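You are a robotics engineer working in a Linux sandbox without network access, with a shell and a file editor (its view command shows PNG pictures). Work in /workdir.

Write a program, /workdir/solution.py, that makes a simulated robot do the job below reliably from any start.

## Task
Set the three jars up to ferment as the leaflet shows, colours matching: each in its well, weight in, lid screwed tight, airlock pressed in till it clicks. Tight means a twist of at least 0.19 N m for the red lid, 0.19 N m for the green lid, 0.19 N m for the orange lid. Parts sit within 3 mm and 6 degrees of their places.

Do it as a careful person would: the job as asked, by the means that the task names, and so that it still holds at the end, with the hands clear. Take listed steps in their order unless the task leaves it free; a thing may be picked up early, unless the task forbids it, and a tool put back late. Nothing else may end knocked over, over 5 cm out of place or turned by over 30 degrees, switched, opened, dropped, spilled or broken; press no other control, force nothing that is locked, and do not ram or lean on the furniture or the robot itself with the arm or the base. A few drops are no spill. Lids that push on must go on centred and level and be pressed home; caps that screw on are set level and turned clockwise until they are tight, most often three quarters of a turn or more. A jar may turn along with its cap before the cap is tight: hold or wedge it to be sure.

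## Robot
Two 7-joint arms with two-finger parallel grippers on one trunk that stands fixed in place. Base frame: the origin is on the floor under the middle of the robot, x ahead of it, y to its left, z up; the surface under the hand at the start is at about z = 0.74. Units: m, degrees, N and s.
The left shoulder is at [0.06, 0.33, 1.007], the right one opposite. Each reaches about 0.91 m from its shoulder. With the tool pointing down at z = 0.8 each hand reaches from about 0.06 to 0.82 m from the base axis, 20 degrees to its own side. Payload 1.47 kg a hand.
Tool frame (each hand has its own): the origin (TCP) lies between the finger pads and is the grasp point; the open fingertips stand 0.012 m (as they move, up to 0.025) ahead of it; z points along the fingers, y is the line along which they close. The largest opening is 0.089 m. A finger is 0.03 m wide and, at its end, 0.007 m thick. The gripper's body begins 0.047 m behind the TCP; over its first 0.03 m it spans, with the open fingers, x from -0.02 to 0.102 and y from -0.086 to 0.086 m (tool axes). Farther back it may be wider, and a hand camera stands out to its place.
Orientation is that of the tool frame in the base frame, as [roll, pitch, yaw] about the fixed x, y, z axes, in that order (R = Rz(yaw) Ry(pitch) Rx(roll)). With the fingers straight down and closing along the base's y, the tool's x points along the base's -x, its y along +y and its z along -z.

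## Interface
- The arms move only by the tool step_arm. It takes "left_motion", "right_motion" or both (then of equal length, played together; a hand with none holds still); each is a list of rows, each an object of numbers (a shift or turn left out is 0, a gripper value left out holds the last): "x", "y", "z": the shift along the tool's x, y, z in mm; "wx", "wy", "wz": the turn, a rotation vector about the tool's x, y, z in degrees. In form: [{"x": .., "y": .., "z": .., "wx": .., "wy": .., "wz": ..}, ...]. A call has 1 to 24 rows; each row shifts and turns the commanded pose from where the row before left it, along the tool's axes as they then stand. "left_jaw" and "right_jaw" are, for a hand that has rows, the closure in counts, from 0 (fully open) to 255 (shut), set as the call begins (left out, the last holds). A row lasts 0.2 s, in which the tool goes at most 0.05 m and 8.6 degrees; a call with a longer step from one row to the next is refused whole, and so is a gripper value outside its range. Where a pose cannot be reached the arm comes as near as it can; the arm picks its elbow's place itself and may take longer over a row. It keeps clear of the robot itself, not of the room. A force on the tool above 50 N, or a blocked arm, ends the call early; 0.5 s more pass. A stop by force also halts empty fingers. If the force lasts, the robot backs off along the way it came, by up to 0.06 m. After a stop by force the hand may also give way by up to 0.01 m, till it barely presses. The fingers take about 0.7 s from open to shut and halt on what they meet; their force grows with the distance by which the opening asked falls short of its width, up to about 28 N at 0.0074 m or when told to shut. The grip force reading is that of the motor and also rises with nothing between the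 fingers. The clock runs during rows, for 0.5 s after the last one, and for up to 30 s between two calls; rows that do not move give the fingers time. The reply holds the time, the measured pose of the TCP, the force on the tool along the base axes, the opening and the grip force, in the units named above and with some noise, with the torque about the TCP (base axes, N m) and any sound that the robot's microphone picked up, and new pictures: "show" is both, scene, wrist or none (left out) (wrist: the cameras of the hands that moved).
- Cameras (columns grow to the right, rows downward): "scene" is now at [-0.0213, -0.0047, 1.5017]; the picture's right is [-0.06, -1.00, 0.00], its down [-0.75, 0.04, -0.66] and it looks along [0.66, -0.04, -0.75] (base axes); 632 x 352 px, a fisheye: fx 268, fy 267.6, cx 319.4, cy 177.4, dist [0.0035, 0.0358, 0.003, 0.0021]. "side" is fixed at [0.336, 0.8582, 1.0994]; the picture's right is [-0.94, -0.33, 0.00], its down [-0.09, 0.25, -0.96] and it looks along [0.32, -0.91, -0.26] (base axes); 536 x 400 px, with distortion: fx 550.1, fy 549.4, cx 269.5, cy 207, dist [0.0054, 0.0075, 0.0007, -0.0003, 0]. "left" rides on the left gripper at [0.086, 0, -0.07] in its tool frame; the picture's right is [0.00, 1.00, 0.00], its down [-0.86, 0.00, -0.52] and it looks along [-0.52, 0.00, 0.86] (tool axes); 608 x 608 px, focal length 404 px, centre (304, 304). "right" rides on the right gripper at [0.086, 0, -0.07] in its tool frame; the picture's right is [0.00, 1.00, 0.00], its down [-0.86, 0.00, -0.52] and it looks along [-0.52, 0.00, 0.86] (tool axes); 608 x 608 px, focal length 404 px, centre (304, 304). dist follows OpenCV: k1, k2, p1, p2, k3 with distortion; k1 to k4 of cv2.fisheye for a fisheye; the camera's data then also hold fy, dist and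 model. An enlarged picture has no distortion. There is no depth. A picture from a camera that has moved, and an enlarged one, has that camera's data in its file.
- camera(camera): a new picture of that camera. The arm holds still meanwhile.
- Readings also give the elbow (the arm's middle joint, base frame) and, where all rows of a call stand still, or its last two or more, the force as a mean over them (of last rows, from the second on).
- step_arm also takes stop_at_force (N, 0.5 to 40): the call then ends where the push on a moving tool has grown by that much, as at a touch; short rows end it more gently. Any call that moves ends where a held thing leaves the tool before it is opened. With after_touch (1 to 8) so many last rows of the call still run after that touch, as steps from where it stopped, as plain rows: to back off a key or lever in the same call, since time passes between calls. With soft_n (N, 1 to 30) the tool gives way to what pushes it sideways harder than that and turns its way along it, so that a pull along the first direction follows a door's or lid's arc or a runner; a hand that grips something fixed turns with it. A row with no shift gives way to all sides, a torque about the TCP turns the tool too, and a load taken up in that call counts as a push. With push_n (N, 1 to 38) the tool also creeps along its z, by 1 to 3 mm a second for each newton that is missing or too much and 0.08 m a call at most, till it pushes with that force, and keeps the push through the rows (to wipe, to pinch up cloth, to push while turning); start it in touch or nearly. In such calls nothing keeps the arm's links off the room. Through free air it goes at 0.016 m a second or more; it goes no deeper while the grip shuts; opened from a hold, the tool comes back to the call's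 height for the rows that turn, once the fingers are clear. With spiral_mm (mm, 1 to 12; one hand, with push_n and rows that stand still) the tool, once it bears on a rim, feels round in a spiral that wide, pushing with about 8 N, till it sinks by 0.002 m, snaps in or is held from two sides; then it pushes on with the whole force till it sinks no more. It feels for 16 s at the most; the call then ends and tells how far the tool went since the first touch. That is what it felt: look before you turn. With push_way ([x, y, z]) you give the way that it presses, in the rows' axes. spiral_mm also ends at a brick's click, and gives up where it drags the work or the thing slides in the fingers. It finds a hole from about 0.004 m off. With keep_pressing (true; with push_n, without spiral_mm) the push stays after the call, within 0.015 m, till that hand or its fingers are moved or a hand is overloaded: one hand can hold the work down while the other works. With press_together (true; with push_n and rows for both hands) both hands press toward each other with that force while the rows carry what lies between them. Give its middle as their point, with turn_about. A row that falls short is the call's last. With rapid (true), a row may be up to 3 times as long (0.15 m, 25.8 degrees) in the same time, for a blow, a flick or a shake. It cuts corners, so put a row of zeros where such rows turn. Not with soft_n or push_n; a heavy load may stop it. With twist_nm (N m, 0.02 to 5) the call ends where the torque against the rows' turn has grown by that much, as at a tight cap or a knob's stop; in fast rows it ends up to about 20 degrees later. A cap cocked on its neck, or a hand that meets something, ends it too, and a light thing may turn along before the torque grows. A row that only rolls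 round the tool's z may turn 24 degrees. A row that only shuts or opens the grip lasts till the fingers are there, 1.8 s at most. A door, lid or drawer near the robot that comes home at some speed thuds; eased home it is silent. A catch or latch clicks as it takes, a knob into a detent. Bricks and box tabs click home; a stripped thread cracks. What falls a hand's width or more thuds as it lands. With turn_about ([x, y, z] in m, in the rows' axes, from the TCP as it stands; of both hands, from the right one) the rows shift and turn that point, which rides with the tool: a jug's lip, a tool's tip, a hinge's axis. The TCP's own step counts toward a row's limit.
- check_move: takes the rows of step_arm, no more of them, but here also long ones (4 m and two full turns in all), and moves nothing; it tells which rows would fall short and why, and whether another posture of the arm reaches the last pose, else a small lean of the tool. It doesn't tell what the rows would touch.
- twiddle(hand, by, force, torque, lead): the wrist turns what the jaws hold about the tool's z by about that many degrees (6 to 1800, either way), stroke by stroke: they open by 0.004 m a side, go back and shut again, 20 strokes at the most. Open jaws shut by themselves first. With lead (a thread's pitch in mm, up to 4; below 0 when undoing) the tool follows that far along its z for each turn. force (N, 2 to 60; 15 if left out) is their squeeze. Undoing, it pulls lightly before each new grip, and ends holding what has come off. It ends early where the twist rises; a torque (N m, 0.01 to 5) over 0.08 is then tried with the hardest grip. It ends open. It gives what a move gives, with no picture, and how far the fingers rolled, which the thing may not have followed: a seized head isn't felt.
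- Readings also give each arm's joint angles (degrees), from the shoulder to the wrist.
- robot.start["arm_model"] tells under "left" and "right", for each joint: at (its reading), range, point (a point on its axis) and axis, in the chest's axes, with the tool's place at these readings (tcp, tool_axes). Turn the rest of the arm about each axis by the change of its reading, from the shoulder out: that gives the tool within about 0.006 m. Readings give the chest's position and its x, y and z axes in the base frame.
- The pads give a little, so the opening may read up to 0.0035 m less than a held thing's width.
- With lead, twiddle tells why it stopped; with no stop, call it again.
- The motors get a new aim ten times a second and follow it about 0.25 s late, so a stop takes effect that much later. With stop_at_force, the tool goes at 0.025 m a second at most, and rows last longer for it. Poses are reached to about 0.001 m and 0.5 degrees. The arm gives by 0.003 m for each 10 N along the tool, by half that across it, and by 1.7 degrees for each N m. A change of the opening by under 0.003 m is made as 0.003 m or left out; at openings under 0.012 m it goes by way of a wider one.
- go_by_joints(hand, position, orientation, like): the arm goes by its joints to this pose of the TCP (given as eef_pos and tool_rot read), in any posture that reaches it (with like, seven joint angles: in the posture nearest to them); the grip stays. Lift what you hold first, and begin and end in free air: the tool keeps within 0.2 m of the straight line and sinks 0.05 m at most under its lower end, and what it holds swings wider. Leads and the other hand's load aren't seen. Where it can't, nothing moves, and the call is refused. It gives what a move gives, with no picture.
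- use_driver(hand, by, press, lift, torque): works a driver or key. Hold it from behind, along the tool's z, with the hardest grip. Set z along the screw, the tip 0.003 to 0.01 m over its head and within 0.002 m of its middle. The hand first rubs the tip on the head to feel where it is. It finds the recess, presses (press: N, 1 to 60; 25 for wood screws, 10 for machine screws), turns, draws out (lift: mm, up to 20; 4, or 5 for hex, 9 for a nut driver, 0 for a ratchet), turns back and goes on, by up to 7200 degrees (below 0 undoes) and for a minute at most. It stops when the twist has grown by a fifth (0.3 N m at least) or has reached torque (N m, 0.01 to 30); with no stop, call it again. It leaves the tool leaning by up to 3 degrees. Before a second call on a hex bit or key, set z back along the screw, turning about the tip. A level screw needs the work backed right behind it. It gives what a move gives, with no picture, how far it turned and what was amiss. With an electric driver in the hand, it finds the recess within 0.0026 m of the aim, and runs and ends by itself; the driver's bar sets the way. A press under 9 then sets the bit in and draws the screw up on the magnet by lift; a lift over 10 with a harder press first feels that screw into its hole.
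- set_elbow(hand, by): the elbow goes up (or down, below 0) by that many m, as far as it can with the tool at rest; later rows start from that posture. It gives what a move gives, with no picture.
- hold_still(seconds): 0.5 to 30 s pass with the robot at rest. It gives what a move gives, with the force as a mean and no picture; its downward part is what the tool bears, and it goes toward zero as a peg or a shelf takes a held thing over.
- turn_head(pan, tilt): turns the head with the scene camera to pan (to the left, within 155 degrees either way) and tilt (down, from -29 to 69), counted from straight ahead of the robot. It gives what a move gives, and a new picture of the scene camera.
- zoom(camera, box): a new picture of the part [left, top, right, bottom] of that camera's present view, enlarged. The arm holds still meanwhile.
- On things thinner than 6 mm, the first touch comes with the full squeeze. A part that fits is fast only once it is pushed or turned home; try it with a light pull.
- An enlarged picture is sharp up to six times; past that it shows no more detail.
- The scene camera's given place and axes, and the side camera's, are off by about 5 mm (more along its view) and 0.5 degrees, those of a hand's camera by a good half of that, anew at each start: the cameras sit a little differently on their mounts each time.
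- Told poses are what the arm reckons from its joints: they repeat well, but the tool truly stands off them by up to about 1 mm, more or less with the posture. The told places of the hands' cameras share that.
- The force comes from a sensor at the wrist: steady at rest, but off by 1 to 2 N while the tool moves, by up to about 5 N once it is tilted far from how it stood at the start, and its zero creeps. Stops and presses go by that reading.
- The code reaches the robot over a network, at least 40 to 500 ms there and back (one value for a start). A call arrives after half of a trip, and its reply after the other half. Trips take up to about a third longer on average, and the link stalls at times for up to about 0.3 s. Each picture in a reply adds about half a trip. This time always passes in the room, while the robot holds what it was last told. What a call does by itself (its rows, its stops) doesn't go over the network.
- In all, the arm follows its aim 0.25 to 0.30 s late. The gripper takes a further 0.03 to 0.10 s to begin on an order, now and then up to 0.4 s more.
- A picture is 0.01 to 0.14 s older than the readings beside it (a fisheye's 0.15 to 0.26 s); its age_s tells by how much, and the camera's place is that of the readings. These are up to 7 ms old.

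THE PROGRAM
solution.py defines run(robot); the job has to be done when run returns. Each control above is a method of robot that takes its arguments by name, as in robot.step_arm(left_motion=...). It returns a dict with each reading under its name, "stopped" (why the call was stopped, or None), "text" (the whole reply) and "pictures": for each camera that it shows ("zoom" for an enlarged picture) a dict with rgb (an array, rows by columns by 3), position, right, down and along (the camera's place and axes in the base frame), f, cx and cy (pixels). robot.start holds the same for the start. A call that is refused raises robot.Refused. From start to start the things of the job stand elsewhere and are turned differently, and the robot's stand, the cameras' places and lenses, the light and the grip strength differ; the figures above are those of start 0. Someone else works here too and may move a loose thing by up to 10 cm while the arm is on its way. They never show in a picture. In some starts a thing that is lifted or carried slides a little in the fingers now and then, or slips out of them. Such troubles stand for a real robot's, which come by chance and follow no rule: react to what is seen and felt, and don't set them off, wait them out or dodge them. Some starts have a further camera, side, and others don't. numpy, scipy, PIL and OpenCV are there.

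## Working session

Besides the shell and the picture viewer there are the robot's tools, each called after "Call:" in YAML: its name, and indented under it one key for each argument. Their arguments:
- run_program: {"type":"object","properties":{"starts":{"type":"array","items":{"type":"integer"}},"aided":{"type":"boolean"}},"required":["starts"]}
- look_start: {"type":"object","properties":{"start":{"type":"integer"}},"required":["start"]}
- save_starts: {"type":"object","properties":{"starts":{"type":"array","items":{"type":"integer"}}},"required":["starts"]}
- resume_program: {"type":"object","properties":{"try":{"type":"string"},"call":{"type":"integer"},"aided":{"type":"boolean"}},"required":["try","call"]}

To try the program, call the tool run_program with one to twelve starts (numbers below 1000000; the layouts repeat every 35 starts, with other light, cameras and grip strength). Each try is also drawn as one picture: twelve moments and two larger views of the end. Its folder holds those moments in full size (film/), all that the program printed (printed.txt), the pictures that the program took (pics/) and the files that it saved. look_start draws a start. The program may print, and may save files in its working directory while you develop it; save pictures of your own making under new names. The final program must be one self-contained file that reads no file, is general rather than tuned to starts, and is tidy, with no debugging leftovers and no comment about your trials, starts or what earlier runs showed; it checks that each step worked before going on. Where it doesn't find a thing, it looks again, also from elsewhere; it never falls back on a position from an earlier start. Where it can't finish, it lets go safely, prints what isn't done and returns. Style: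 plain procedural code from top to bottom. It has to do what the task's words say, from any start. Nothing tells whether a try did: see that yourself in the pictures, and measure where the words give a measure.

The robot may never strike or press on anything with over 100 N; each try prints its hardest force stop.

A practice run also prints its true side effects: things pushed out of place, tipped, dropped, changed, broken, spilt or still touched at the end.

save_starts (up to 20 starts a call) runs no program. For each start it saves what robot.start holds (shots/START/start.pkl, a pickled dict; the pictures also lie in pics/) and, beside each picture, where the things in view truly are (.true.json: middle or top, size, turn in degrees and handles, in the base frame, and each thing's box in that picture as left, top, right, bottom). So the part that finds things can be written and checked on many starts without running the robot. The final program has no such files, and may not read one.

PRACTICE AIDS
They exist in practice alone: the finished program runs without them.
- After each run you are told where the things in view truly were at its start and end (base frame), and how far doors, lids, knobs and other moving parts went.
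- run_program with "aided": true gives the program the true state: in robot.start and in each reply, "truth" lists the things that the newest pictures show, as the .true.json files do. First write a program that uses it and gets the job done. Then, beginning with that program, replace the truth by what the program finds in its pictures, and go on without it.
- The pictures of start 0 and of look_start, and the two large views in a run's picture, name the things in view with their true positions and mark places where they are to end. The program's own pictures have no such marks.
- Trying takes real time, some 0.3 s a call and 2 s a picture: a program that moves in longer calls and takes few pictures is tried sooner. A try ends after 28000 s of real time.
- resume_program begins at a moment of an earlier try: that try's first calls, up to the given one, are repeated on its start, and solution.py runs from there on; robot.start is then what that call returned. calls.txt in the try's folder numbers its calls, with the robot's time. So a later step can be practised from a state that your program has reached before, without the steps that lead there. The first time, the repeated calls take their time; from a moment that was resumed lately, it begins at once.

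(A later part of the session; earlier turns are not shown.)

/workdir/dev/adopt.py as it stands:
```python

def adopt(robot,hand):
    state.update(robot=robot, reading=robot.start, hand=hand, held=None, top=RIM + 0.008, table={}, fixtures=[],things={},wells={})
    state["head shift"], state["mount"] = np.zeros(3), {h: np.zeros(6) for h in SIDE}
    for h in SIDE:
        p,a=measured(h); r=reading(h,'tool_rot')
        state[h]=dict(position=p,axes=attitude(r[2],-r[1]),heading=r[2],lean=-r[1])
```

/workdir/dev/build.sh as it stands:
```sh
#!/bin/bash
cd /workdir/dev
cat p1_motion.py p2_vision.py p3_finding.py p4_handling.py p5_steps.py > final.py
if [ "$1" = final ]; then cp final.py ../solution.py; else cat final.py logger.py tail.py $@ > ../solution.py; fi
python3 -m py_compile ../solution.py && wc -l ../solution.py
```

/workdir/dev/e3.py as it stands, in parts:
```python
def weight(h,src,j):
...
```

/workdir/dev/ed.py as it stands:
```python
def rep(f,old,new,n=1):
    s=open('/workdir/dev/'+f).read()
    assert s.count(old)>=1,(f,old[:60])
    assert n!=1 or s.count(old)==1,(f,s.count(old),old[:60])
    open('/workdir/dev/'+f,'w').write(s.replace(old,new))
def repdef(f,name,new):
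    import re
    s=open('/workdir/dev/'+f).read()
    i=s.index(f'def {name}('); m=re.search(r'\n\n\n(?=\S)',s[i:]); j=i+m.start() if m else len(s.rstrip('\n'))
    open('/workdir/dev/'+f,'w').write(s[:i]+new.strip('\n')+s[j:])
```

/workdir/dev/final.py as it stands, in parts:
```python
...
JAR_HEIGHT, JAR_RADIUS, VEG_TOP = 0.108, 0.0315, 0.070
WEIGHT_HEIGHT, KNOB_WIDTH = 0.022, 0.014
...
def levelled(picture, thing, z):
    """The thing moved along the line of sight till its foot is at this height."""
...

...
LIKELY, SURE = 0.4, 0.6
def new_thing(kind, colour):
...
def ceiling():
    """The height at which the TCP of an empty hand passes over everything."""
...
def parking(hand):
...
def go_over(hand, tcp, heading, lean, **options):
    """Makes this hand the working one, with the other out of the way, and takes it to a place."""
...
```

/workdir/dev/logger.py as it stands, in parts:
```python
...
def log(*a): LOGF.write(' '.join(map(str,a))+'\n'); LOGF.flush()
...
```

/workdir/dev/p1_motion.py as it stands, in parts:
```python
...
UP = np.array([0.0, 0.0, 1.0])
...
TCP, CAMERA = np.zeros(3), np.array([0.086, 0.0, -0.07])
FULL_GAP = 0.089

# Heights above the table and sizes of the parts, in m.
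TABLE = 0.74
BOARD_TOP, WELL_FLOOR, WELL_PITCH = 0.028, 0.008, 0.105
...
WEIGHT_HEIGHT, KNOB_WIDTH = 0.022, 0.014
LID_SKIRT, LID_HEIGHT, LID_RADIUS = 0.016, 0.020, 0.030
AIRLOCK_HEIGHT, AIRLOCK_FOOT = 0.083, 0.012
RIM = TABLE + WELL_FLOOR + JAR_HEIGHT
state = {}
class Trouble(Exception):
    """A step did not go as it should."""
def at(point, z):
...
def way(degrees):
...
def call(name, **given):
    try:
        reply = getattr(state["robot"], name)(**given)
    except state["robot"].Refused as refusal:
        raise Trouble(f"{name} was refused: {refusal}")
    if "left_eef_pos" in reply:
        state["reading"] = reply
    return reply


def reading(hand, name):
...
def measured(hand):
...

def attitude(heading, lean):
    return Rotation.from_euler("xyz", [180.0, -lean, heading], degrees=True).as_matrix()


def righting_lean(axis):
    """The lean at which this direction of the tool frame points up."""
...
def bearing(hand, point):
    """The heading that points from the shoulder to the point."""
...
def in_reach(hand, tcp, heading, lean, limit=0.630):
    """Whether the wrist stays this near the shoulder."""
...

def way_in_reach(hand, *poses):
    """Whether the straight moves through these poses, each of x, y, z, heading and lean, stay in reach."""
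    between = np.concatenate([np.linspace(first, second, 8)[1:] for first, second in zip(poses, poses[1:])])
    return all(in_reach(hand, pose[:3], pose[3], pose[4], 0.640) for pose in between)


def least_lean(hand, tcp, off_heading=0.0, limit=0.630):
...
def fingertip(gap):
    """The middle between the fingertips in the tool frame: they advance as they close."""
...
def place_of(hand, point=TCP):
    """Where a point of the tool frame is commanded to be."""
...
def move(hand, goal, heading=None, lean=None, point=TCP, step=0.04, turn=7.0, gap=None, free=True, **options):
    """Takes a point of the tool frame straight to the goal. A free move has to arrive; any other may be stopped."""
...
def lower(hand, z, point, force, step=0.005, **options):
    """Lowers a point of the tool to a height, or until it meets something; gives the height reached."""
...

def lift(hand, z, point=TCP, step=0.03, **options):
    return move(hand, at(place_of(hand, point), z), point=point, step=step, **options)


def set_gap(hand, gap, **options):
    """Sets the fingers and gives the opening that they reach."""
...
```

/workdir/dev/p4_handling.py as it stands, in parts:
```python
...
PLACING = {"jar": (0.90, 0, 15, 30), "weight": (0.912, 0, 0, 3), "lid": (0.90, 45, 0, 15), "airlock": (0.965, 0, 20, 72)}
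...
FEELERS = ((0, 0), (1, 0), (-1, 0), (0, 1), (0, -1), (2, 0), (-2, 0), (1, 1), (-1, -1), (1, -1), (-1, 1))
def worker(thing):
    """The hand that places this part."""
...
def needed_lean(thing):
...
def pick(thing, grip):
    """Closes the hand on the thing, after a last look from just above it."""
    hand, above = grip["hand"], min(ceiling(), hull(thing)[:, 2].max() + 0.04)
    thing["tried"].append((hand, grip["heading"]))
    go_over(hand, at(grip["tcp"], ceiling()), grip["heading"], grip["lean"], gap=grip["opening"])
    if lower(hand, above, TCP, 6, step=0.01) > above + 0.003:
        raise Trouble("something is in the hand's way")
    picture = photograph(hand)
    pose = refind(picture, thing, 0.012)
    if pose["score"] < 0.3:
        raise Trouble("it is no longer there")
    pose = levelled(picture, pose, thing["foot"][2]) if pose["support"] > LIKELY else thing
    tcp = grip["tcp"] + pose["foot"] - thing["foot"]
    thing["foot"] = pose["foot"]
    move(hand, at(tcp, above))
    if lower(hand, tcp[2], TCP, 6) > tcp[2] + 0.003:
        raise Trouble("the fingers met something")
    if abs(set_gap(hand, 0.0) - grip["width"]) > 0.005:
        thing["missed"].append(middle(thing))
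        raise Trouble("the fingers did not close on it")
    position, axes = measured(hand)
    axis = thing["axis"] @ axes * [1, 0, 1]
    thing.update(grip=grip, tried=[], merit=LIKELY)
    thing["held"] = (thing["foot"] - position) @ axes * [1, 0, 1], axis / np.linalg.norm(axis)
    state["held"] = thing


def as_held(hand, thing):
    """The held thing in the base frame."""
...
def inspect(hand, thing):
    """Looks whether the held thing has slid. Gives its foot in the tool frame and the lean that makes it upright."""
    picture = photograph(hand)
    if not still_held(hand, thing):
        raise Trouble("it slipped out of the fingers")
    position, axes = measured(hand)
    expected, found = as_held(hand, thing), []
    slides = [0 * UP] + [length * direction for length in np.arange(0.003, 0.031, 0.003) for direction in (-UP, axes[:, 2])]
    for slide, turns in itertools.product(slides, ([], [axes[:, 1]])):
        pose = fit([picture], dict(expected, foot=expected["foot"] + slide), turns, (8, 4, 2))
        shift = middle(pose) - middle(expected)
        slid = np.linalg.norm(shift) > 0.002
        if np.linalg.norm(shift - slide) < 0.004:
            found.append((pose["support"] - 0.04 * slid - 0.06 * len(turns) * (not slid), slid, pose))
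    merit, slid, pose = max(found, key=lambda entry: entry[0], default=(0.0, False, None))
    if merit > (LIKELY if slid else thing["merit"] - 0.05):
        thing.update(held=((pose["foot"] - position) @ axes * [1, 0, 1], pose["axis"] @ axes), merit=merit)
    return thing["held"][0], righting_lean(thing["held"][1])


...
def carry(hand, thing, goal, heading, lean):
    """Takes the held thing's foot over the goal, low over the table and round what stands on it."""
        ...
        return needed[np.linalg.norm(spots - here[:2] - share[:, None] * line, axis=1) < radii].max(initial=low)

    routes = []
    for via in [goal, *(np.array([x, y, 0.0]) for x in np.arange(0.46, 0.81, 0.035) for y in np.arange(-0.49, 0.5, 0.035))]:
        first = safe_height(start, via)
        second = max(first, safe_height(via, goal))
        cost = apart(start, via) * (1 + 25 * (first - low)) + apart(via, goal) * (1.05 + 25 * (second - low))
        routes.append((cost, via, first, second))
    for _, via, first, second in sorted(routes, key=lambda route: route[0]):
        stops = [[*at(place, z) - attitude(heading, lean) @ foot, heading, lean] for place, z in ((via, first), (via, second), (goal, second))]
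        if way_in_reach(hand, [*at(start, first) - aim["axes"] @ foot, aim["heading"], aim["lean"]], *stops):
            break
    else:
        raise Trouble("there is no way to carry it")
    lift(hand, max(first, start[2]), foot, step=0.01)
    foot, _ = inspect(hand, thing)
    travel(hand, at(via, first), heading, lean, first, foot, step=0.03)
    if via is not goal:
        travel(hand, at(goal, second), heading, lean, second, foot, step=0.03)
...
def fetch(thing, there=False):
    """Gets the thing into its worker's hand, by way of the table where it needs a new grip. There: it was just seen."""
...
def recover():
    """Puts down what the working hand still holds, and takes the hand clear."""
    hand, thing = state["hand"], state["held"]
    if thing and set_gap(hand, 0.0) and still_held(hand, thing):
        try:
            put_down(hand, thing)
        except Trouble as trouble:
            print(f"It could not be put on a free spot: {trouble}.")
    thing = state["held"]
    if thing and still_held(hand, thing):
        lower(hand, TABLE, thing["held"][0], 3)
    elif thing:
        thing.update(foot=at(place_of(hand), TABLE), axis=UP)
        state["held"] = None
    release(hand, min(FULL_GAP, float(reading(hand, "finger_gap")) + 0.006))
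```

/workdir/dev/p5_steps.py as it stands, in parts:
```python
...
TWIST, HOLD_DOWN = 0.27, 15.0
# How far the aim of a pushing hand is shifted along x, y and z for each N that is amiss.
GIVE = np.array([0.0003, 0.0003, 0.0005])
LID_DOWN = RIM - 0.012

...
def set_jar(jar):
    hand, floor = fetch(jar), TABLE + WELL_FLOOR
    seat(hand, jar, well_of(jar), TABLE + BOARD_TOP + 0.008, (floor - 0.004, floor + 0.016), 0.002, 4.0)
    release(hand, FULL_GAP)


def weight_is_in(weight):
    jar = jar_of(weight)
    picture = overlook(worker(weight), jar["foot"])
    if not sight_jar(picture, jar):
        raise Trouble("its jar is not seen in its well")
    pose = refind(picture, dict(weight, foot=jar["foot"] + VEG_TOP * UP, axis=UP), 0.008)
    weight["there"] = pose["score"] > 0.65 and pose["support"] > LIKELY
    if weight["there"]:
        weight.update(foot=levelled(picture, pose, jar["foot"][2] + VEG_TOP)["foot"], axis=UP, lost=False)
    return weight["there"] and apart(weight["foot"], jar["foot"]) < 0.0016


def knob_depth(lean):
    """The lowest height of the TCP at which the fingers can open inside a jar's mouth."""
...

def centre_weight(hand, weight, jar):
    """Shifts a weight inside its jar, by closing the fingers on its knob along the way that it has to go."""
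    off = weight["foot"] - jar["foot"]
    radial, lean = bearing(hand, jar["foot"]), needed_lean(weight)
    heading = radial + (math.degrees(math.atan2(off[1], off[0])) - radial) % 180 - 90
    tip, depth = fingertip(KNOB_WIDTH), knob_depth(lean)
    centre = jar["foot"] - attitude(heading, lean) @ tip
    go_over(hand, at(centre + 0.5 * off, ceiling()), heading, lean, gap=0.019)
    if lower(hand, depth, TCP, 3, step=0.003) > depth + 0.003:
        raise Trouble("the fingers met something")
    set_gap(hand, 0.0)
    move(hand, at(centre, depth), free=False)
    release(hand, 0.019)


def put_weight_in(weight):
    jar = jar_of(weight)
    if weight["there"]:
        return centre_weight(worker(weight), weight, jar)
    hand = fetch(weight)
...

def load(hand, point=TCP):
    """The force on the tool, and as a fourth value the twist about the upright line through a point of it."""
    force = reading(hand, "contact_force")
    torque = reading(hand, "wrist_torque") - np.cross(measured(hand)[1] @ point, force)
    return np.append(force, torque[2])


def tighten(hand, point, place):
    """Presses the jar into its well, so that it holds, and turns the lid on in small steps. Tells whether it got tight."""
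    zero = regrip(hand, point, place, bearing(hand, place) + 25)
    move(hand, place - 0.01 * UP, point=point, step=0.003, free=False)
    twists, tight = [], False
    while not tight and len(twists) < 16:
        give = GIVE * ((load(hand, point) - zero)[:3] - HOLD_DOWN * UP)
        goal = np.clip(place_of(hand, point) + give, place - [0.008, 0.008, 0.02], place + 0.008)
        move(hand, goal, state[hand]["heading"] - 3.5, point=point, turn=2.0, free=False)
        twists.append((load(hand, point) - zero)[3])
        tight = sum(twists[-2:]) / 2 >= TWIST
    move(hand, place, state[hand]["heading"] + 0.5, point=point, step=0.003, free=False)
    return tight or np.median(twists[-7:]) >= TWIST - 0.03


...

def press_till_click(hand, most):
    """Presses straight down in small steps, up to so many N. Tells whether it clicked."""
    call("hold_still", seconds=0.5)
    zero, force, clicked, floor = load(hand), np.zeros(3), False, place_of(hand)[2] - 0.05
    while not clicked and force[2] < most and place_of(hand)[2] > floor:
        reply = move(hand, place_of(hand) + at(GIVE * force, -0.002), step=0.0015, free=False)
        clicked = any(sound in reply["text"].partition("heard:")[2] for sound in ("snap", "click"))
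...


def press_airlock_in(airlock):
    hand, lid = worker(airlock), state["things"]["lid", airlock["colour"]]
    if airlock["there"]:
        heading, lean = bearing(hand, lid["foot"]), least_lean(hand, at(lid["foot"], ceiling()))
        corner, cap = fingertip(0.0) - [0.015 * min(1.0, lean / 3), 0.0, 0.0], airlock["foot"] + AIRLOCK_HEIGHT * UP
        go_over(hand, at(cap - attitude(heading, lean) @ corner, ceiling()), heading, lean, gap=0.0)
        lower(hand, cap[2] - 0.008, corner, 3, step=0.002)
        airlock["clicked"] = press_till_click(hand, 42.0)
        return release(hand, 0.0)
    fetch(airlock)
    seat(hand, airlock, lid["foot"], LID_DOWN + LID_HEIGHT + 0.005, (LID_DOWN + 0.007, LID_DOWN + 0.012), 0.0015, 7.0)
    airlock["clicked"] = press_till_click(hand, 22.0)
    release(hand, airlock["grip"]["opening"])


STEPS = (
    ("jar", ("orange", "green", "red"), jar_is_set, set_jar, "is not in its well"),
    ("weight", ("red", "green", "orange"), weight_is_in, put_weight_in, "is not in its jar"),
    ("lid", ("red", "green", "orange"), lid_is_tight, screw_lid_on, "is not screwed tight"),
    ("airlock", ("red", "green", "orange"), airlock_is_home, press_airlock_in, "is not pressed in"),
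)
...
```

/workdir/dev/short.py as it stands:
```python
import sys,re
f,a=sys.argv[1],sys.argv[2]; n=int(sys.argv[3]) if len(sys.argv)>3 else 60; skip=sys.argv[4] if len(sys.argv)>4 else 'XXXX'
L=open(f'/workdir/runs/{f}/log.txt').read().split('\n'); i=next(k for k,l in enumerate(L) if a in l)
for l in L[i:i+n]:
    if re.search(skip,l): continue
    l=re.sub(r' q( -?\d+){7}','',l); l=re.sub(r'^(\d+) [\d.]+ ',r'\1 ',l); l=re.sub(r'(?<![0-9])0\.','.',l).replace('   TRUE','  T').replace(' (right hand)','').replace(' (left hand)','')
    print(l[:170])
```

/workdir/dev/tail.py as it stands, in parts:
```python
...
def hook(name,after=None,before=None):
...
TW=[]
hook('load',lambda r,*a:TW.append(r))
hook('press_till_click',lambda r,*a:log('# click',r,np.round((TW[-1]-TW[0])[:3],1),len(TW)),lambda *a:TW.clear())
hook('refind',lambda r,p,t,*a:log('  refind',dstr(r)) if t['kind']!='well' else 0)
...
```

```bash
cd /workdir; grep -ho "heard:[^|]*" runs/01[45]*/log.txt | cut -c1-90 | sed 's/[0-9.]\+//g' | sort | uniq -c; python3 - <<'E'
import sys; sys.path.insert(0,'/workdir/dev')
from ed import *
rep('p1_motion.py','''        state["reading"] = reply
    return reply
''','''        state["reading"] = reply
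    state["clicks"] += any(sound in reply["text"].partition("heard:")[2] for sound in ("snap", "click"))
    return reply
''')
rep('p1_motion.py','''def attitude(heading, lean):''','''def load(hand, point=TCP):
    """The force on the tool, and as a fourth value the twist about the upright line through a point of it."""
    force = reading(hand, "contact_force")
    torque = reading(hand, "wrist_torque") - np.cross(measured(hand)[1] @ point, force)
    return np.append(force, torque[2])


def attitude(heading, lean):''')
rep('p1_motion.py','''def way_in_reach(hand, *poses):''','''def way_in_reach(hand, *poses, limit=0.640):''')
rep('p1_motion.py','''pose[3], pose[4], 0.640)''','''pose[3], pose[4], limit)''')
rep('p1_motion.py','''def lift(hand, z,''','''def press(hand, zero, most, depth):
    """Presses down in small steps, giving way sideways, till it clicks, bears with so many N or has gone so deep."""
    clicks, floor, force = state["clicks"], place_of(hand)[2] - depth, load(hand) - zero
    while state["clicks"] == clicks and force[2] < most and place_of(hand)[2] > floor:
        move(hand, place_of(hand) + at(GIVE * force[:3], -0.002), step=0.0015, free=False)
        force = load(hand) - zero
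    move(hand, measured(hand)[0], step=0.004, free=False)


def lift(hand, z,''')
rep('p1_motion.py','''FULL_GAP = 0.089
''','''FULL_GAP = 0.089
# How far the aim of a pushing hand is shifted along x, y and z for each N that is amiss.
GIVE = np.array([0.0003, 0.0003, 0.0005])
''')
rep('p5_steps.py','''# How far the aim of a pushing hand is shifted along x, y and z for each N that is amiss.
GIVE = np.array([0.0003, 0.0003, 0.0005])
''','''# The opening that frees a weight's knob and still fits into a jar's mouth.
MOUTH_GAP = 0.0168
''')
s=open('dev/p5_steps.py').read()
i=s.index('def load('); j=s.index('def tighten('); s=s[:i]+s[j:]
i=s.index('def press_till_click('); j=s.index('def press_airlock_in('); s=s[:i]+s[j:]
open('dev/p5_steps.py','w').write(s)
repdef('p5_steps.py','press_airlock_in','''
def press_airlock_in(airlock):
    """Puts the airlock into its grommet and presses it home; one that stands in it already gets a harder push from above."""
    hand, lid, clicks = worker(airlock), state["things"]["lid", airlock["colour"]], state["clicks"]
    if airlock["there"]:
        heading, lean = bearing(hand, lid["foot"]), least_lean(hand, at(lid["foot"], ceiling()))
        corner, cap = fingertip(0.0) - [0.015 * min(1.0, lean / 3), 0.0, 0.0], airlock["foot"] + AIRLOCK_HEIGHT * UP
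        go_over(hand, at(cap - attitude(heading, lean) @ corner, ceiling()), heading, lean, gap=0.0)
        lower(hand, cap[2] - 0.008, corner, 3, step=0.002)
        most, gap = 42.0, 0.0
    else:
        fetch(airlock)
        seat(hand, airlock, lid["foot"], LID_DOWN + LID_HEIGHT + 0.005, (LID_DOWN + 0.007, LID_DOWN + 0.012), 0.003, 11.0)
        most, gap = 22.0, airlock["grip"]["opening"]
    if state["clicks"] == clicks:
        call("hold_still", seconds=0.5)
        press(hand, load(hand), most, 0.05)
    airlock["clicked"] = state["clicks"] > clicks
    release(hand, gap)
''')
rep('p5_steps.py','(floor - 0.004, floor + 0.016), 0.002, 4.0)','(floor - 0.004, floor + 0.012), 0.003, 7.0)')
repdef('p5_steps.py','centre_weight','''
def centre_weight(hand, weight, jar):
    """Shifts a weight inside its jar. The fingers have no room to spare sideways, so they take its knob side on."""
    off, radial = weight["foot"] - jar["foot"], bearing(hand, jar["foot"])
    turn = (math.degrees(math.atan2(off[1], off[0])) - radial + 90) % 180 - 90
    for share, lean in itertools.product(np.linspace(1, 0, 7), range(10)):
        heading = radial + share * turn
        if in_reach(hand, at(jar["foot"], ceiling()), heading, lean, 0.640):
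            break
    centre, depth = jar["foot"] - attitude(heading, lean) @ fingertip(KNOB_WIDTH), knob_depth(lean)
    go_over(hand, at(centre + 0.5 * off, ceiling()), heading, lean, gap=0.0125)
    if lower(hand, depth + 0.007, TCP, 3, step=0.003) > depth + 0.009:
        raise Trouble("the fingers met something")
    set_gap(hand, MOUTH_GAP + 0.002)
    if lower(hand, depth, TCP, 4, step=0.002) < depth + 0.002:
        set_gap(hand, 0.0)
        move(hand, at(centre - 0.5 * off, depth), step=0.001, free=False)
    leave_mouth(hand)
''')
rep('p5_steps.py','''def centre_weight(''','''def leave_mouth(hand):
    """Lets go of the knob and draws the fingers gently out of the jar."""
    release(hand, MOUTH_GAP, RIM + 0.02)


def centre_weight(''')
rep('p5_steps.py','''    release(hand, 0.019)''','''    leave_mouth(hand)''')
rep('p5_steps.py','< 0.0016','< 0.002')
rep('p5_steps.py','held=None, top=','held=None, clicks=0, top=')
repdef('p4_handling.py','release','''
def release(hand, gap, gently_to=0.0):
    """Opens the fingers and takes the hand up and clear, slowly as far as the given height."""
    thing, state["held"] = state["held"], None
    if thing:
        thing.update(as_held(hand, thing))
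    set_gap(hand, gap)
    if place_of(hand)[2] < gently_to:
        lift(hand, gently_to, step=0.003)
    lift(hand, max(ceiling(), place_of(hand)[2]), step=0.02)
''')
repdef('p4_handling.py','seat','''
def seat(hand, thing, place, above, home, spacing, push=0.0):
    """Lowers the held thing into its place, with a push of so many N, and feels round where it stops short of home."""
    heading, least = bearing(hand, place) + PLACING[thing["kind"]][1], needed_lean(thing)
    carry(hand, thing, place, heading, max(righting_lean(thing["held"][1]), least))
    for number, (ahead, aside) in enumerate(FEELERS):
        if number in (0, 1, 5):
            foot, lean = inspect(hand, thing)
        spot = place + spacing * (ahead * way(heading) + aside * way(heading + 90))
        move(hand, at(spot, max(above, place_of(hand, foot)[2])), lean=max(lean, least - 3), point=foot)
        zero = load(hand)
        depth = lower(hand, home[0], foot, 3, step=0.003) - home[0]
        if push and depth > 0.001:
            press(hand, zero, push, depth + 0.003)
        if place_of(hand, foot)[2] < home[1]:
            return foot
        lift(hand, max(above, place_of(hand, foot)[2] + 0.005), foot, step=0.01)
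    raise Trouble("it does not go into its place")
''')
rep('p4_handling.py','''    for _, via, first, second in sorted(routes, key=lambda route: route[0]):''','''    for limit, (_, via, first, second) in itertools.product((0.640, 0.646), sorted(routes, key=lambda route: route[0])):''')
rep('p4_handling.py','''aim["heading"], aim["lean"]], *stops):''','''aim["heading"], aim["lean"]], *stops, limit=limit):''')
rep('p4_handling.py','''    pose = levelled(picture, pose, thing["foot"][2]) if pose["support"] > LIKELY else thing
''','''    sound = pose["support"] > LIKELY and abs(pose["foot"][2] - thing["foot"][2]) < 0.008
    pose = levelled(picture, pose, thing["foot"][2]) if sound else thing
''')
rep('p4_handling.py','''found.append((pose["support"] - 0.04 * slid - 0.06 * len(turns) * (not slid), slid, pose))''','''doubt = 0.15 if thing["kind"] == "airlock" else 0.06 * (not slid)
            found.append((pose["support"] - 0.04 * slid - doubt * len(turns), slid, pose))''')
rep('p4_handling.py','''        thing.update(held=((pose["foot"] - position) @ axes * [1, 0, 1], pose["axis"] @ axes), merit=merit)''','''        # The fingers centre what they hold: a sideways offset is the camera's own error, half of which its place shares.
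        thing.update(held=((pose["foot"] - position) @ axes * [1, 0.5, 1], pose["axis"] @ axes), merit=merit)''')
rep('p4_handling.py','''    release(hand, min(FULL_GAP, float(reading(hand, "finger_gap")) + 0.006))''','''    squeezing = reading(hand, "grip_force") > 5
    release(hand, min(FULL_GAP, float(reading(hand, "finger_gap")) + 0.005 * squeezing))''')
rep('tail.py',"hook('press_till_click',lambda r,*a:log('# click',r,np.round((TW[-1]-TW[0])[:3],1),len(TW)),lambda *a:TW.clear())","hook('press',lambda r,h,z,m,d:log('# press',m,'clicks',state['clicks'],np.round((TW[-1]-z)[:3],1),len(TW),'z %.4f'%place_of(h)[2]),lambda *a:TW.clear())")
E
grep -h "grip_force" runs/015_start0/printed.txt | head -3; sed -i 's/held=None, top/held=None, clicks=0, top/' dev/adopt.py
cat > dev/e12.py <<'E'

MOUNT=None
def _run(robot):
    h='right'; adopt(robot,h); state['left']['position']=parking('left')
    state['mount'][h]=np.array([0.2,-1.8,2.2,-1.6,-0.7,-6.4])/1000
    j=np.array([0.7077,-0.1639,0.748])
    state['wells']['orange']=dict(new_thing('well','orange'),foot=at(j,0.768))
    jar=state['things']['jar','orange']=dict(new_thing('jar','orange'),foot=j,lost=False)
    w=state['things']['weight','orange']=dict(new_thing('weight','orange'),foot=at(j,0.818),lost=False)
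    log('# grip force',reading(h,'grip_force')); leave_mouth(h); log('# grip force',reading(h,'grip_force'))
    def look(tag):
        r=weight_is_in(w); log('# CHECK',tag,r,np.round((w['foot']-jar['foot'])[:2]*1000,1),np.round(jar['foot'],4))
    look('first')
    for want in ((0,0),(3,0),(0,0),(0,-3),(0,-5),(0,0),(0,0),(-3,3),(0,0),(0,0)):
        off=w['foot']-jar['foot']-np.array([*want,0])/1000
        try: centre_weight(h,dict(w,foot=jar['foot']+off),jar)
        except Trouble as t: log('# T',t); recover()
        look(want)
E
dev/build.sh adopt.py e12.py
```

```text
     13 heard: snap
1396 ../solution.py
```

Call:
resume_program:
  try: "015_start0"
  call: 170
  aided: true

```text
start 0: the program ran to its end; ended at 526 s after 99 calls; force stops 0; side effects: none; picture: runs/018_start0/film.png
truly, at the start (base frame, m): jar board middle [0.707, -0.058, 0.754], turned -89.0 degrees; beet jar middle [0.832, 0.262, 0.794], turned -63.0 degrees; glass weight middle [0.442, 0.254, 0.751], turned -113.0 degrees; bean jar middle [0.73, 0.337, 0.794], turned -79.0 degrees; glass weight middle [0.607, 0.23, 0.751], turned -97.0 degrees; carrot jar middle [0.687, 0.216, 0.794], turned -112.0 degrees; glass weight middle [0.607, 0.058, 0.751], turned -79.0 degrees; red lid middle [0.565, -0.458, 0.75], turned -86.0 degrees; red airlock middle [0.758, -0.377, 0.793], turned -107.0 degrees; green lid middle [0.577, -0.336, 0.75], turned -72.0 degrees; green airlock middle [0.737, -0.443, 0.793], turned -107.0 degrees; orange lid middle [0.564, -0.219, 0.75], turned -87.0 degrees; orange airlock middle [0.779, -0.31, 0.793], turned -107.0 degrees; airlock stand middle [0.758, -0.377, 0.754], turned -107.0 degrees
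truly, at the end (base frame, m): jar board middle [0.707, -0.058, 0.754], turned -89.0 degrees; beet jar middle [0.706, 0.047, 0.802], turned -101.0 degrees; glass weight middle [0.708, -0.06, 0.829], turned -150.0 degrees; bean jar middle [0.707, -0.059, 0.802], turned -80.0 degrees; glass weight middle [0.706, 0.047, 0.829], turned -107.0 degrees; carrot jar middle [0.708, -0.163, 0.802], turned -134.0 degrees; glass weight middle [0.705, -0.162, 0.829], turned 118.0 degrees; red lid middle [0.565, -0.458, 0.75], turned -86.0 degrees; red airlock middle [0.758, -0.377, 0.793], turned -107.0 degrees; green lid middle [0.577, -0.336, 0.75], turned -72.0 degrees; green airlock middle [0.737, -0.443, 0.793], turned -107.0 degrees; orange lid middle [0.564, -0.219, 0.75], turned -87.0 degrees; orange airlock middle [0.779, -0.31, 0.793], turned -107.0 degrees; airlock stand middle [0.758, -0.377, 0.754], turned -107.0 degrees; leaflet middle [0.98, -0.336, 0.873], turned -91.0 degrees
calls 99 t 525.8 real 200 cpu 2
```

```bash
cd /workdir; grep "^#" runs/018_start0/log.txt; python3 dev/short.py 018_start0 "# CHECK first" 48 "PIC|refind" | cut -c1-125
```

```text
# grip force 27.6
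# grip force 0.1
# CHECK first True [-0.6  1.6] [ 0.709  -0.1625  0.748 ]
# CHECK (0, 0) False [-2.  -1.3] [ 0.7087 -0.163   0.748 ]
# CHECK (3, 0) False [-2.2 -2.5] [ 0.708  -0.1628  0.748 ]
# CHECK (0, 0) False [-3.   1.5] [ 0.7081 -0.1624  0.748 ]
# CHECK (0, -3) False [-2.9  1.9] [ 0.7077 -0.1624  0.748 ]
# CHECK (0, -5) False [-2.2  2.6] [ 0.7074 -0.1623  0.748 ]
# CHECK (0, 0) False [-2.4  2.5] [ 0.7073 -0.1636  0.748 ]
# CHECK (0, 0) False [-2.7  2.2] [ 0.7073 -0.1635  0.748 ]
# CHECK (-3, 3) False [-2.5  2. ] [ 0.7077 -0.1635  0.748 ]
# CHECK (0, 0) False [-2.8  1.5] [ 0.7073 -0.1634  0.748 ]
# CHECK (0, 0) False [-3.1  1.1] [ 0.7073 -0.1628  0.748 ]
# CHECK first True [-.6  1.6] [ .709  -.1625  .748 ]
6 r .7091 -.1617 .9075 | -179.9 -.1 -70.3 F .4 -.5 -.5 T .09 .04 .0 g .0123
7 r .7091 -.1619 .8672 | -180.0 -.1 -70.3 F .2 -.3 -.2 T .04 .02 .01 g .0123
8 r .709 -.1618 .8674 | -179.9 -.1 -70.3 F -.4 -.4 -.1 T .02 -.02 .01 g .0176
9 r .709 -.162 .8618 | 179.9 -.1 -70.3 F .2 -.5 -2.6 T .08 .05 .01 g .0172 stopped in row 4: the force on the tool changed by
10 r .7096 -.1617 .8641 | 179.9 .0 -70.3 F .5 -.1 1.0 T .09 .04 .0 g .0
11 r .7097 -.1633 .864 | 180.0 .1 -70.3 F .3 .6 3.6 T .14 .06 .01 g .0
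12 r .7093 -.1637 .8641 | 180.0 .0 -70.3 F -1.8 -1.0 4.2 T .1 .04 .0 g .0165
13 r .71 -.1642 .8781 | 180.0 .0 -70.3 F .4 -.5 -.3 T .07 .05 -.01 g .0167
14 r .7096 -.163 .9061 | 180.0 .0 -70.3 F -.2 -.3 -.8 T .06 -.04 .0 g .0167
15 r .6414 -.1793 .9076 | 179.7 -11.8 14.5 F .5 -.6 -.7 T .1 .05 .01 g .0167
# CHECK (0, 0) False [-2.  -1.3] [ .7087 -.163   .748 ]
17 r .7055 -.1641 .9059 | -179.8 .2 14.6 F .8 -.4 .1 T .07 .09 .0 g .0128
18 r .706 -.1635 .8668 | -179.9 .1 14.6 F .3 -.5 -.4 T .09 .04 .0 g .0128
19 r .7063 -.1635 .867 | -179.9 .0 14.6 F 1.4 -.4 -.2 T .08 -.01 .0 g .018
20 r .7063 -.163 .8634 | -179.8 .1 14.6 F 1.5 .1 -1.6 T .11 .03 .0 g .018 stopped in row 4: the force on the tool changed by 
21 r .7066 -.1636 .8651 | -179.8 .0 14.6 F .5 .7 -.4 T .11 .05 .0 g .0161
22 r .7068 -.1638 .8775 | -179.8 .0 14.6 F .5 -.5 -.3 T .09 .05 .0 g .0167
23 r .706 -.1631 .9057 | -179.8 .0 14.6 F .5 -.8 -.8 T .13 .07 .0 g .0167
24 r .6408 -.1785 .9061 | 179.7 -11.8 14.5 F .6 -.6 -.2 T .1 .07 .02 g .0167
# CHECK (3, 0) False [-2.2 -2.5] [ .708  -.1628  .748 ]
26 r .7075 -.1653 .9067 | -179.9 .0 48.7 F -.3 -.7 -.1 T .13 -.05 .0 g .0128
27 r .7066 -.1655 .8682 | 180.0 -.1 48.6 F .5 .1 -.2 T .11 .06 .01 g .0128
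28 r .7067 -.1653 .8683 | 180.0 -.1 48.6 F .4 .2 -.3 T .08 .04 .02 g .018
29 r .7072 -.1654 .864 | 179.9 -.2 48.7 F .9 .7 3.0 T .08 .05 .01 g .0176
30 r .7072 -.1658 .8642 | 180.0 -.3 48.7 F -1.1 .4 5.0 T .04 .08 .0 g .0
31 r .7085 -.1639 .8642 | 179.8 -.2 48.6 F -.9 -1.7 5.2 T -.02 .08 .01 g .0
32 r .7083 -.1637 .8647 | -179.9 -.3 48.7 F -.2 1.4 1.8 T .13 .08 .0 g .0167
33 r .7082 -.1612 .8767 | 180.0 -.2 48.7 F .7 -.4 .1 T .07 .08 .0 g .0167
34 r .7087 -.1611 .9066 | 180.0 -.3 48.7 F .6 .7 -.2 T -.08 .09 -.01 g .0167
35 r .64 -.1815 .9071 | 179.8 -11.7 14.3 F .6 -.5 -.5 T .07 .07 .01 g .0167
# CHECK (0, 0) False [-3.   1.5] [ .7081 -.1624  .748 ]
37 r .7067 -.1602 .9064 | -179.9 .0 -56.0 F .7 -.7 .5 T .14 .11 .01 g .0128
38 r .7066 -.1601 .8672 | -179.8 -.1 -55.8 F .4 -.3 .0 T .07 .06 .01 g .0128
39 r .7067 -.1603 .8675 | -179.9 -.1 -55.8 F 1.5 -.9 .4 T .04 .08 .01 g .018
40 r .707 -.1605 .8641 | -179.9 .0 -55.8 F .7 -1.1 -1.5 T .09 .04 .0 g .018 stopped in row 4: the force on the tool changed b
41 r .7065 -.1602 .8655 | 179.8 .2 -55.8 F .8 -.8 -.1 T .06 .11 .01 g .0161
42 r .7069 -.1599 .8776 | 179.9 .2 -55.8 F .6 -.6 .1 T .01 .07 -.01 g .0167
43 r .7064 -.1598 .9063 | 179.8 .2 -55.7 F .5 -.5 -.3 T .1 .07 .0 g .0167
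```

```bash
cd /workdir; python3 - <<'E'
import sys; sys.path.insert(0,'/workdir/dev')
from ed import *
repdef('p5_steps.py','centre_weight','''
def centre_weight(hand, weight, jar):
    """Shifts a weight inside its jar: with the rim between the fingers, the back of the inner one pushes the knob."""
    off, radial, gap = weight["foot"] - jar["foot"], bearing(hand, jar["foot"]), 0.026
    turn = (math.degrees(math.atan2(off[1], off[0])) - radial) % 180 - 90
    for share, lean in itertools.product(np.linspace(1, 0, 7), range(10)):
        heading = radial + share * turn
        outward = way(heading + 90) * np.sign(off @ way(heading + 90))
        by_knob, by_wall = (jar["foot"] + (radius + gap / 2) * outward for radius in (KNOB_WIDTH / 2 + 0.007, 0.0195))
        if in_reach(hand, at(by_wall, ceiling()), heading, lean, 0.640):
            break
    tip, top = fingertip(gap), jar["foot"][2] + VEG_TOP + WEIGHT_HEIGHT
    go_over(hand, at(by_knob - attitude(heading, lean) @ tip, ceiling()), heading, lean, gap=gap)
    if lower(hand, top + 0.004, tip, 3) > top + 0.006:
        raise Trouble("the fingers met something")
    move(hand, at(by_wall, top + 0.004), point=tip, step=0.002, free=False)
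    if lower(hand, top - 0.005, tip, 3, step=0.002) < top - 0.003:
        move(hand, at(by_knob, top - 0.005), point=tip, step=0.001, free=False)
    move(hand, at((by_knob + by_wall) / 2, place_of(hand, tip)[2]), point=tip, step=0.001, free=False)
    release(hand, gap, RIM + 0.02)
''')
s=open('dev/p5_steps.py').read()
i=s.index('def leave_mouth('); j=s.index('def centre_weight('); s=s[:i]+s[j:]
s=s.replace('    leave_mouth(hand)','    release(hand, MOUTH_GAP, RIM + 0.02)')
open('dev/p5_steps.py','w').write(s)
s=open('dev/e12.py').read()
s=s.replace("leave_mouth(h)","release(h,MOUTH_GAP,RIM+0.02)")
i=s.index('    for want in')
s=s[:i]+'''    for want in ((0,0),(3,0),(0,0),(0,-3),(0,0),(-3,3),(0,0),(-3,-3),(0,0),(0,0)):
        d=np.array([*want,0])/1000
        try:
            if any(want): centre_weight(h,dict(w,foot=jar['foot']-d),dict(jar,foot=jar['foot']+d*0.9))
            else: centre_weight(h,w,jar)
        except Trouble as t: log('# T',t); recover()
        look(want)
'''
open('dev/e12.py','w').write(s)
E
dev/build.sh adopt.py e12.py
```

```text
1395 ../solution.py
```

Call:
resume_program:
  try: "015_start0"
  call: 170
  aided: true

```text
start 0: the program ran to its end; ended at 523 s after 111 calls; force stops 0; side effects: none; picture: runs/019_start0/film.png
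truly, at the start (base frame, m): jar board middle [0.707, -0.058, 0.754], turned -89.0 degrees; beet jar middle [0.832, 0.262, 0.794], turned -63.0 degrees; glass weight middle [0.442, 0.254, 0.751], turned -113.0 degrees; bean jar middle [0.73, 0.337, 0.794], turned -79.0 degrees; glass weight middle [0.607, 0.23, 0.751], turned -97.0 degrees; carrot jar middle [0.687, 0.216, 0.794], turned -112.0 degrees; glass weight middle [0.607, 0.058, 0.751], turned -79.0 degrees; red lid middle [0.565, -0.458, 0.75], turned -86.0 degrees; red airlock middle [0.758, -0.377, 0.793], turned -107.0 degrees; green lid middle [0.577, -0.336, 0.75], turned -72.0 degrees; green airlock middle [0.737, -0.443, 0.793], turned -107.0 degrees; orange lid middle [0.564, -0.219, 0.75], turned -87.0 degrees; orange airlock middle [0.779, -0.31, 0.793], turned -107.0 degrees; airlock stand middle [0.758, -0.377, 0.754], turned -107.0 degrees
truly, at the end (base frame, m): jar board middle [0.707, -0.058, 0.754], turned -89.0 degrees; beet jar middle [0.706, 0.047, 0.802], turned -101.0 degrees; glass weight middle [0.708, -0.06, 0.829], turned -150.0 degrees; bean jar middle [0.707, -0.059, 0.802], turned -80.0 degrees; glass weight middle [0.706, 0.047, 0.829], turned -107.0 degrees; carrot jar middle [0.709, -0.163, 0.802], turned -136.0 degrees; glass weight middle [0.711, -0.165, 0.829], turned 113.0 degrees; red lid middle [0.565, -0.458, 0.75], turned -86.0 degrees; red airlock middle [0.758, -0.377, 0.793], turned -107.0 degrees; green lid middle [0.577, -0.336, 0.75], turned -72.0 degrees; green airlock middle [0.737, -0.443, 0.793], turned -107.0 degrees; orange lid middle [0.564, -0.219, 0.75], turned -87.0 degrees; orange airlock middle [0.779, -0.31, 0.793], turned -107.0 degrees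; airlock stand middle [0.758, -0.377, 0.754], turned -107.0 degrees; leaflet middle [0.98, -0.336, 0.873], turned -91.0 degrees
calls 111 t 522.5 real 146 cpu 2
```

```bash
cd /workdir; r=$(ls runs | tail -1); echo $r; grep "^#" runs/$r/log.txt; python3 dev/short.py $r "# CHECK first" 30 "PIC|refind" | cut -c1-125
```

```text
019_start0
# grip force 27.6
# grip force 0.1
# CHECK first True [-0.5  1.6] [ 0.7086 -0.1625  0.748 ]
# CHECK (0, 0) True [0.1 0.2] [ 0.7084 -0.1624  0.748 ]
# CHECK (3, 0) False [2.9 0.2] [ 0.7082 -0.1624  0.748 ]
# CHECK (0, 0) False [3.2 0.4] [ 0.7081 -0.1622  0.748 ]
# CHECK (0, -3) False [ 3.1 -1.9] [ 0.7082 -0.1623  0.748 ]
# CHECK (0, 0) False [ 3.  -1.8] [ 0.7093 -0.1634  0.748 ]
# CHECK (-3, 3) True [ 1.  -0.4] [ 0.7093 -0.1632  0.748 ]
# CHECK (0, 0) True [-0.4 -0.2] [ 0.7094 -0.1632  0.748 ]
# CHECK (-3, -3) False [-2.3 -2.5] [ 0.7095 -0.1634  0.748 ]
# CHECK (0, 0) True [ 0.3 -0.2] [ 0.7092 -0.1637  0.748 ]
# CHECK (0, 0) False [ 1.8 -1.1] [ 0.7089 -0.1637  0.748 ]
# CHECK first True [-.5  1.6] [ .7086 -.1625  .748 ]
6 r .7003 -.1369 .9061 | 179.8 .1 18.2 F .4 -.2 -.4 T .05 .05 .0 g .0253
7 r .7004 -.1369 .8694 | 179.8 .1 18.2 F .3 -.5 -.5 T .07 .04 .0 g .0253
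8 r .6987 -.1323 .8698 | 179.7 .1 18.2 F .4 -.9 -.5 T -.03 .01 .02 g .0255
9 r .6985 -.1319 .8602 | 179.8 .1 18.2 F .7 -.6 -.2 T .07 .07 .0 g .0255
10 r .7 -.1366 .8603 | 179.8 .1 18.2 F .7 -.7 -.5 T .11 .09 .0 g .0253
11 r .7001 -.1342 .8604 | 179.8 .1 18.2 F .1 -.6 -.3 T .1 .0 .01 g .0253
12 r .7 -.1343 .8604 | 179.8 .1 18.2 F .3 -.6 -.3 T .1 .02 .0 g .0253
13 r .6997 -.1341 .8769 | 179.8 .1 18.2 F .4 -.7 -.5 T .12 .05 .0 g .0253
14 r .6994 -.1341 .9064 | 179.8 .1 18.2 F .3 -.6 -.5 T .1 .03 .0 g .0253
15 r .6411 -.1807 .908 | -179.8 -12.0 14.4 F .3 -.4 -.6 T .06 .02 .01 g .0253
# CHECK (0, 0) True [.1 .2] [ .7084 -.1624  .748 ]
17 r .6842 -.162 .906 | -179.7 -.1 89.9 F .4 -.9 -.4 T .14 .06 -.01 g .0253
18 r .6842 -.1627 .8696 | -179.8 -.1 89.8 F .5 -.2 -.2 T .05 .06 .0 g .0253
19 r .679 -.1621 .8698 | -179.8 -.2 89.8 F .3 -.6 -.4 T .11 .04 .0 g .0253
20 r .6793 -.1621 .8608 | -179.8 -.1 89.8 F .2 -.7 -.4 T .12 .02 .0 g .0253
21 r .6845 -.1616 .8601 | -179.8 -.2 89.8 F .3 -.4 -.3 T .07 .05 .0 g .0253
22 r .6819 -.162 .8611 | -179.8 -.2 89.8 F .6 -.9 -.6 T .14 .07 .0 g .0253
23 r .6819 -.1619 .861 | -179.8 -.2 89.8 F .5 -.8 -.4 T .13 .07 .0 g .0253
24 r .6819 -.1623 .8768 | -179.9 -.2 89.8 F .4 -.4 -.6 T .07 .06 .0 g .0253
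25 r .6818 -.1615 .906 | -179.9 -.2 90.3 F .6 -.6 -.2 T .1 .08 .0 g .0253
26 r .6412 -.1804 .908 | 179.9 -12.1 14.5 F .4 -.6 .0 T .09 .05 .02 g .0253
# CHECK (3, 0) False [2.9 .2] [ .7082 -.1624  .748 ]
28 r .7356 -.162 .9069 | -179.9 -4.2 94.5 F .6 -.5 .0 T .08 .07 .01 g .0253
```

```bash
cd /workdir; python3 dev/short.py 019_start0 "# CHECK (3, 0)" 14 "PIC|refind" | cut -c1-125;  python3 dev/short.py 019_start0 "# CHECK (0, -3)" 14 "PIC|refind" | cut -c1-125; tail -16 runs/019_start0/log.txt | grep -v "PIC\|refind" | cut -c1-125
```

```text
# CHECK (3, 0) False [2.9 .2] [ .7082 -.1624  .748 ]
28 r .7356 -.162 .9069 | -179.9 -4.2 94.5 F .6 -.5 .0 T .08 .07 .01 g .0253
29 r .7353 -.1618 .8687 | -179.8 -4.1 94.4 F .3 -.7 .1 T .12 .02 .01 g .0253
30 r .7403 -.1609 .8681 | -179.8 -4.2 94.5 F -.7 -.9 .5 T .08 .06 .03 g .0255
31 r .7401 -.1609 .8672 | -179.8 -4.1 94.4 F .1 -.4 -.5 T .07 .05 .0 g .0255 stopped in row 3: the force on the tool changed 
32 r .7385 -.1614 .8679 | -179.9 -4.2 94.4 F .2 -.5 -.2 T .08 .02 .01 g .0253
33 r .7384 -.1611 .8678 | -179.9 -4.2 94.4 F .3 -.3 -.1 T .07 .04 .01 g .0253
34 r .7383 -.161 .8769 | -179.9 -4.2 94.5 F .6 -.6 -.2 T .11 .08 .0 g .0253
35 r .738 -.1611 .9066 | -179.9 -3.8 94.5 F .3 -.7 .0 T .12 .03 .0 g .0253
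36 r .6406 -.1801 .9075 | 179.7 -12.0 14.3 F .6 -.2 .0 T .05 .08 .02 g .0253
# CHECK (0, 0) False [3.2 .4] [ .7081 -.1622  .748 ]
# CHECK (0, -3) False [ 3.1 -1.9] [ .7082 -.1623  .748 ]
49 r .731 -.1762 .9059 | -180.0 .0 58.7 F .7 -.9 .2 T .12 .08 .0 g .0253
50 r .7313 -.176 .869 | 180.0 .0 58.6 F .7 -.5 -.1 T .09 .09 .0 g .0253
51 r .7354 -.1785 .8693 | 180.0 -.1 58.6 F .0 .3 -.1 T .14 .1 -.01 g .0255
52 r .7357 -.179 .8637 | 180.0 .0 58.6 F .7 .0 -2.9 T .1 .08 .0 g .0253 stopped in row 5: the force on the tool changed by as
53 r .7343 -.1779 .8659 | 179.9 -.1 58.6 F .5 -.5 -.4 T .09 .07 .0 g .0253
54 r .7342 -.1778 .8655 | 179.9 -.1 58.6 F .4 -.6 -.2 T .1 .05 .0 g .0253
55 r .734 -.177 .8787 | 179.9 .0 58.6 F 1.0 -.4 -.1 T .07 .14 .0 g .0253
56 r .7334 -.1772 .9062 | 179.9 -.1 58.6 F .5 .0 -.4 T .03 .07 -.01 g .0253
57 r .6404 -.1811 .9072 | -179.8 -12.2 14.7 F .7 -.1 -.2 T .03 .1 .0 g .0253
# CHECK (0, 0) False [ 3.  -1.8] [ .7093 -.1634  .748 ]
# CHECK (0, 0) True [ 0.3 -0.2] [ 0.7092 -0.1637  0.748 ]
102 508.2 r 0.7304 -0.1808 0.9061 | 179.9 -0.1 50.9 F 0.5 -0.2 0.5 T 0.04 0.05 0.02 g 0.0253 q -3 54 34 51 -28 80 -27
103 510.6 r 0.7307 -0.181 0.8686 | 179.9 0.0 50.9 F 0.4 -0.3 -0.1 T 0.07 0.05 0.0 g 0.0253 q -4 55 34 56 -28 75 -26
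104 512.2 r 0.7342 -0.1837 0.8693 | -180.0 -0.1 50.9 F 0.1 0.9 1.0 T 0.08 0.1 -0.01 g 0.0255 q -4 56 33 54 -28 76 -27
105 514.0 r 0.7337 -0.1841 0.8629 | -180.0 0.0 50.9 F -0.2 0.3 -1.1 T 0.07 0.12 0.0 g 0.0255 q -4 56 33 54 -28 75 -27 stopped
106 515.6 r 0.7327 -0.1825 0.8652 | 179.9 -0.1 50.9 F 0.6 -0.4 0.0 T 0.07 0.08 0.0 g 0.0253 q -4 56 33 55 -28 75 -26
107 517.1 r 0.7326 -0.1827 0.8646 | 179.9 0.0 50.9 F 0.5 -0.3 0.1 T 0.06 0.06 0.0 g 0.0253 q -4 56 33 55 -28 75 -26
108 519.0 r 0.7326 -0.183 0.8776 | 179.9 -0.1 50.9 F 0.6 -0.4 -0.2 T 0.06 0.07 0.0 g 0.0253 q -4 55 33 54 -28 76 -27
109 520.2 r 0.7323 -0.1828 0.9065 | 179.9 -0.1 50.9 F 0.8 -0.2 -0.1 T 0.04 0.1 0.0 g 0.0253 q -3 54 33 50 -27 80 -28
110 522.5 r 0.6413 -0.1806 0.9076 | 179.8 -11.9 14.4 F 0.6 -0.3 0.0 T 0.05 0.08 0.02 g 0.0253 q -15 23 34 104 -18 45 12
# CHECK (0, 0) False [ 1.8 -1.1] [ 0.7089 -0.1637  0.748 ]
```

```bash
cd /workdir; python3 - <<'E'
import sys; sys.path.insert(0,'/workdir/dev')
from ed import *
rep('p5_steps.py','0.0195','0.0185')
rep('p5_steps.py','if lower(hand, top - 0.005, tip, 3, step=0.002) < top - 0.003:\n        move(hand, at(by_knob, top - 0.005), point=tip, step=0.001, free=False)\n    move(hand, at((by_knob + by_wall) / 2, place_of(hand, tip)[2]), point=tip, step=0.001, free=False)\n',
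'''depth = lower(hand, top - 0.004, tip, 6, step=0.002)
    if depth < top - 0.0015:
        move(hand, at(by_knob, depth), point=tip, step=0.001, free=False)
        move(hand, at((by_knob + by_wall) / 2, depth), point=tip, step=0.001, free=False)
''')
rep('e12.py','((0,0),(3,0),(0,0),(0,-3),(0,0),(-3,3),(0,0),(-3,-3),(0,0),(0,0))','((0,0),(3,0),(0,0),(3,-3),(0,0),(0,-3),(0,0),(-3,0),(0,0),(0,3),(0,0),(3,3),(0,0))')
E
dev/build.sh adopt.py e12.py
```

```text
1396 ../solution.py
```

Call:
resume_program:
  try: "015_start0"
  call: 170
  aided: true

```text
start 0: the program ran to its end; ended at 588 s after 148 calls; force stops 0; side effects: none; picture: runs/020_start0/film.png
truly, at the start (base frame, m): jar board middle [0.707, -0.058, 0.754], turned -89.0 degrees; beet jar middle [0.832, 0.262, 0.794], turned -63.0 degrees; glass weight middle [0.442, 0.254, 0.751], turned -113.0 degrees; bean jar middle [0.73, 0.337, 0.794], turned -79.0 degrees; glass weight middle [0.607, 0.23, 0.751], turned -97.0 degrees; carrot jar middle [0.687, 0.216, 0.794], turned -112.0 degrees; glass weight middle [0.607, 0.058, 0.751], turned -79.0 degrees; red lid middle [0.565, -0.458, 0.75], turned -86.0 degrees; red airlock middle [0.758, -0.377, 0.793], turned -107.0 degrees; green lid middle [0.577, -0.336, 0.75], turned -72.0 degrees; green airlock middle [0.737, -0.443, 0.793], turned -107.0 degrees; orange lid middle [0.564, -0.219, 0.75], turned -87.0 degrees; orange airlock middle [0.779, -0.31, 0.793], turned -107.0 degrees; airlock stand middle [0.758, -0.377, 0.754], turned -107.0 degrees
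truly, at the end (base frame, m): jar board middle [0.707, -0.058, 0.754], turned -89.0 degrees; beet jar middle [0.706, 0.047, 0.802], turned -101.0 degrees; glass weight middle [0.708, -0.06, 0.829], turned -150.0 degrees; bean jar middle [0.707, -0.059, 0.802], turned -80.0 degrees; glass weight middle [0.706, 0.047, 0.829], turned -107.0 degrees; carrot jar middle [0.709, -0.163, 0.802], turned -135.0 degrees; glass weight middle [0.709, -0.163, 0.829], turned 116.0 degrees; red lid middle [0.565, -0.458, 0.75], turned -86.0 degrees; red airlock middle [0.758, -0.377, 0.793], turned -107.0 degrees; green lid middle [0.577, -0.336, 0.75], turned -72.0 degrees; green airlock middle [0.737, -0.443, 0.793], turned -107.0 degrees; orange lid middle [0.564, -0.219, 0.75], turned -87.0 degrees; orange airlock middle [0.779, -0.31, 0.793], turned -107.0 degrees; airlock stand middle [0.758, -0.377, 0.754], turned -107.0 degrees; leaflet middle [0.98, -0.336, 0.873], turned -91.0 degrees
calls 148 t 587.8 real 183 cpu 1
```

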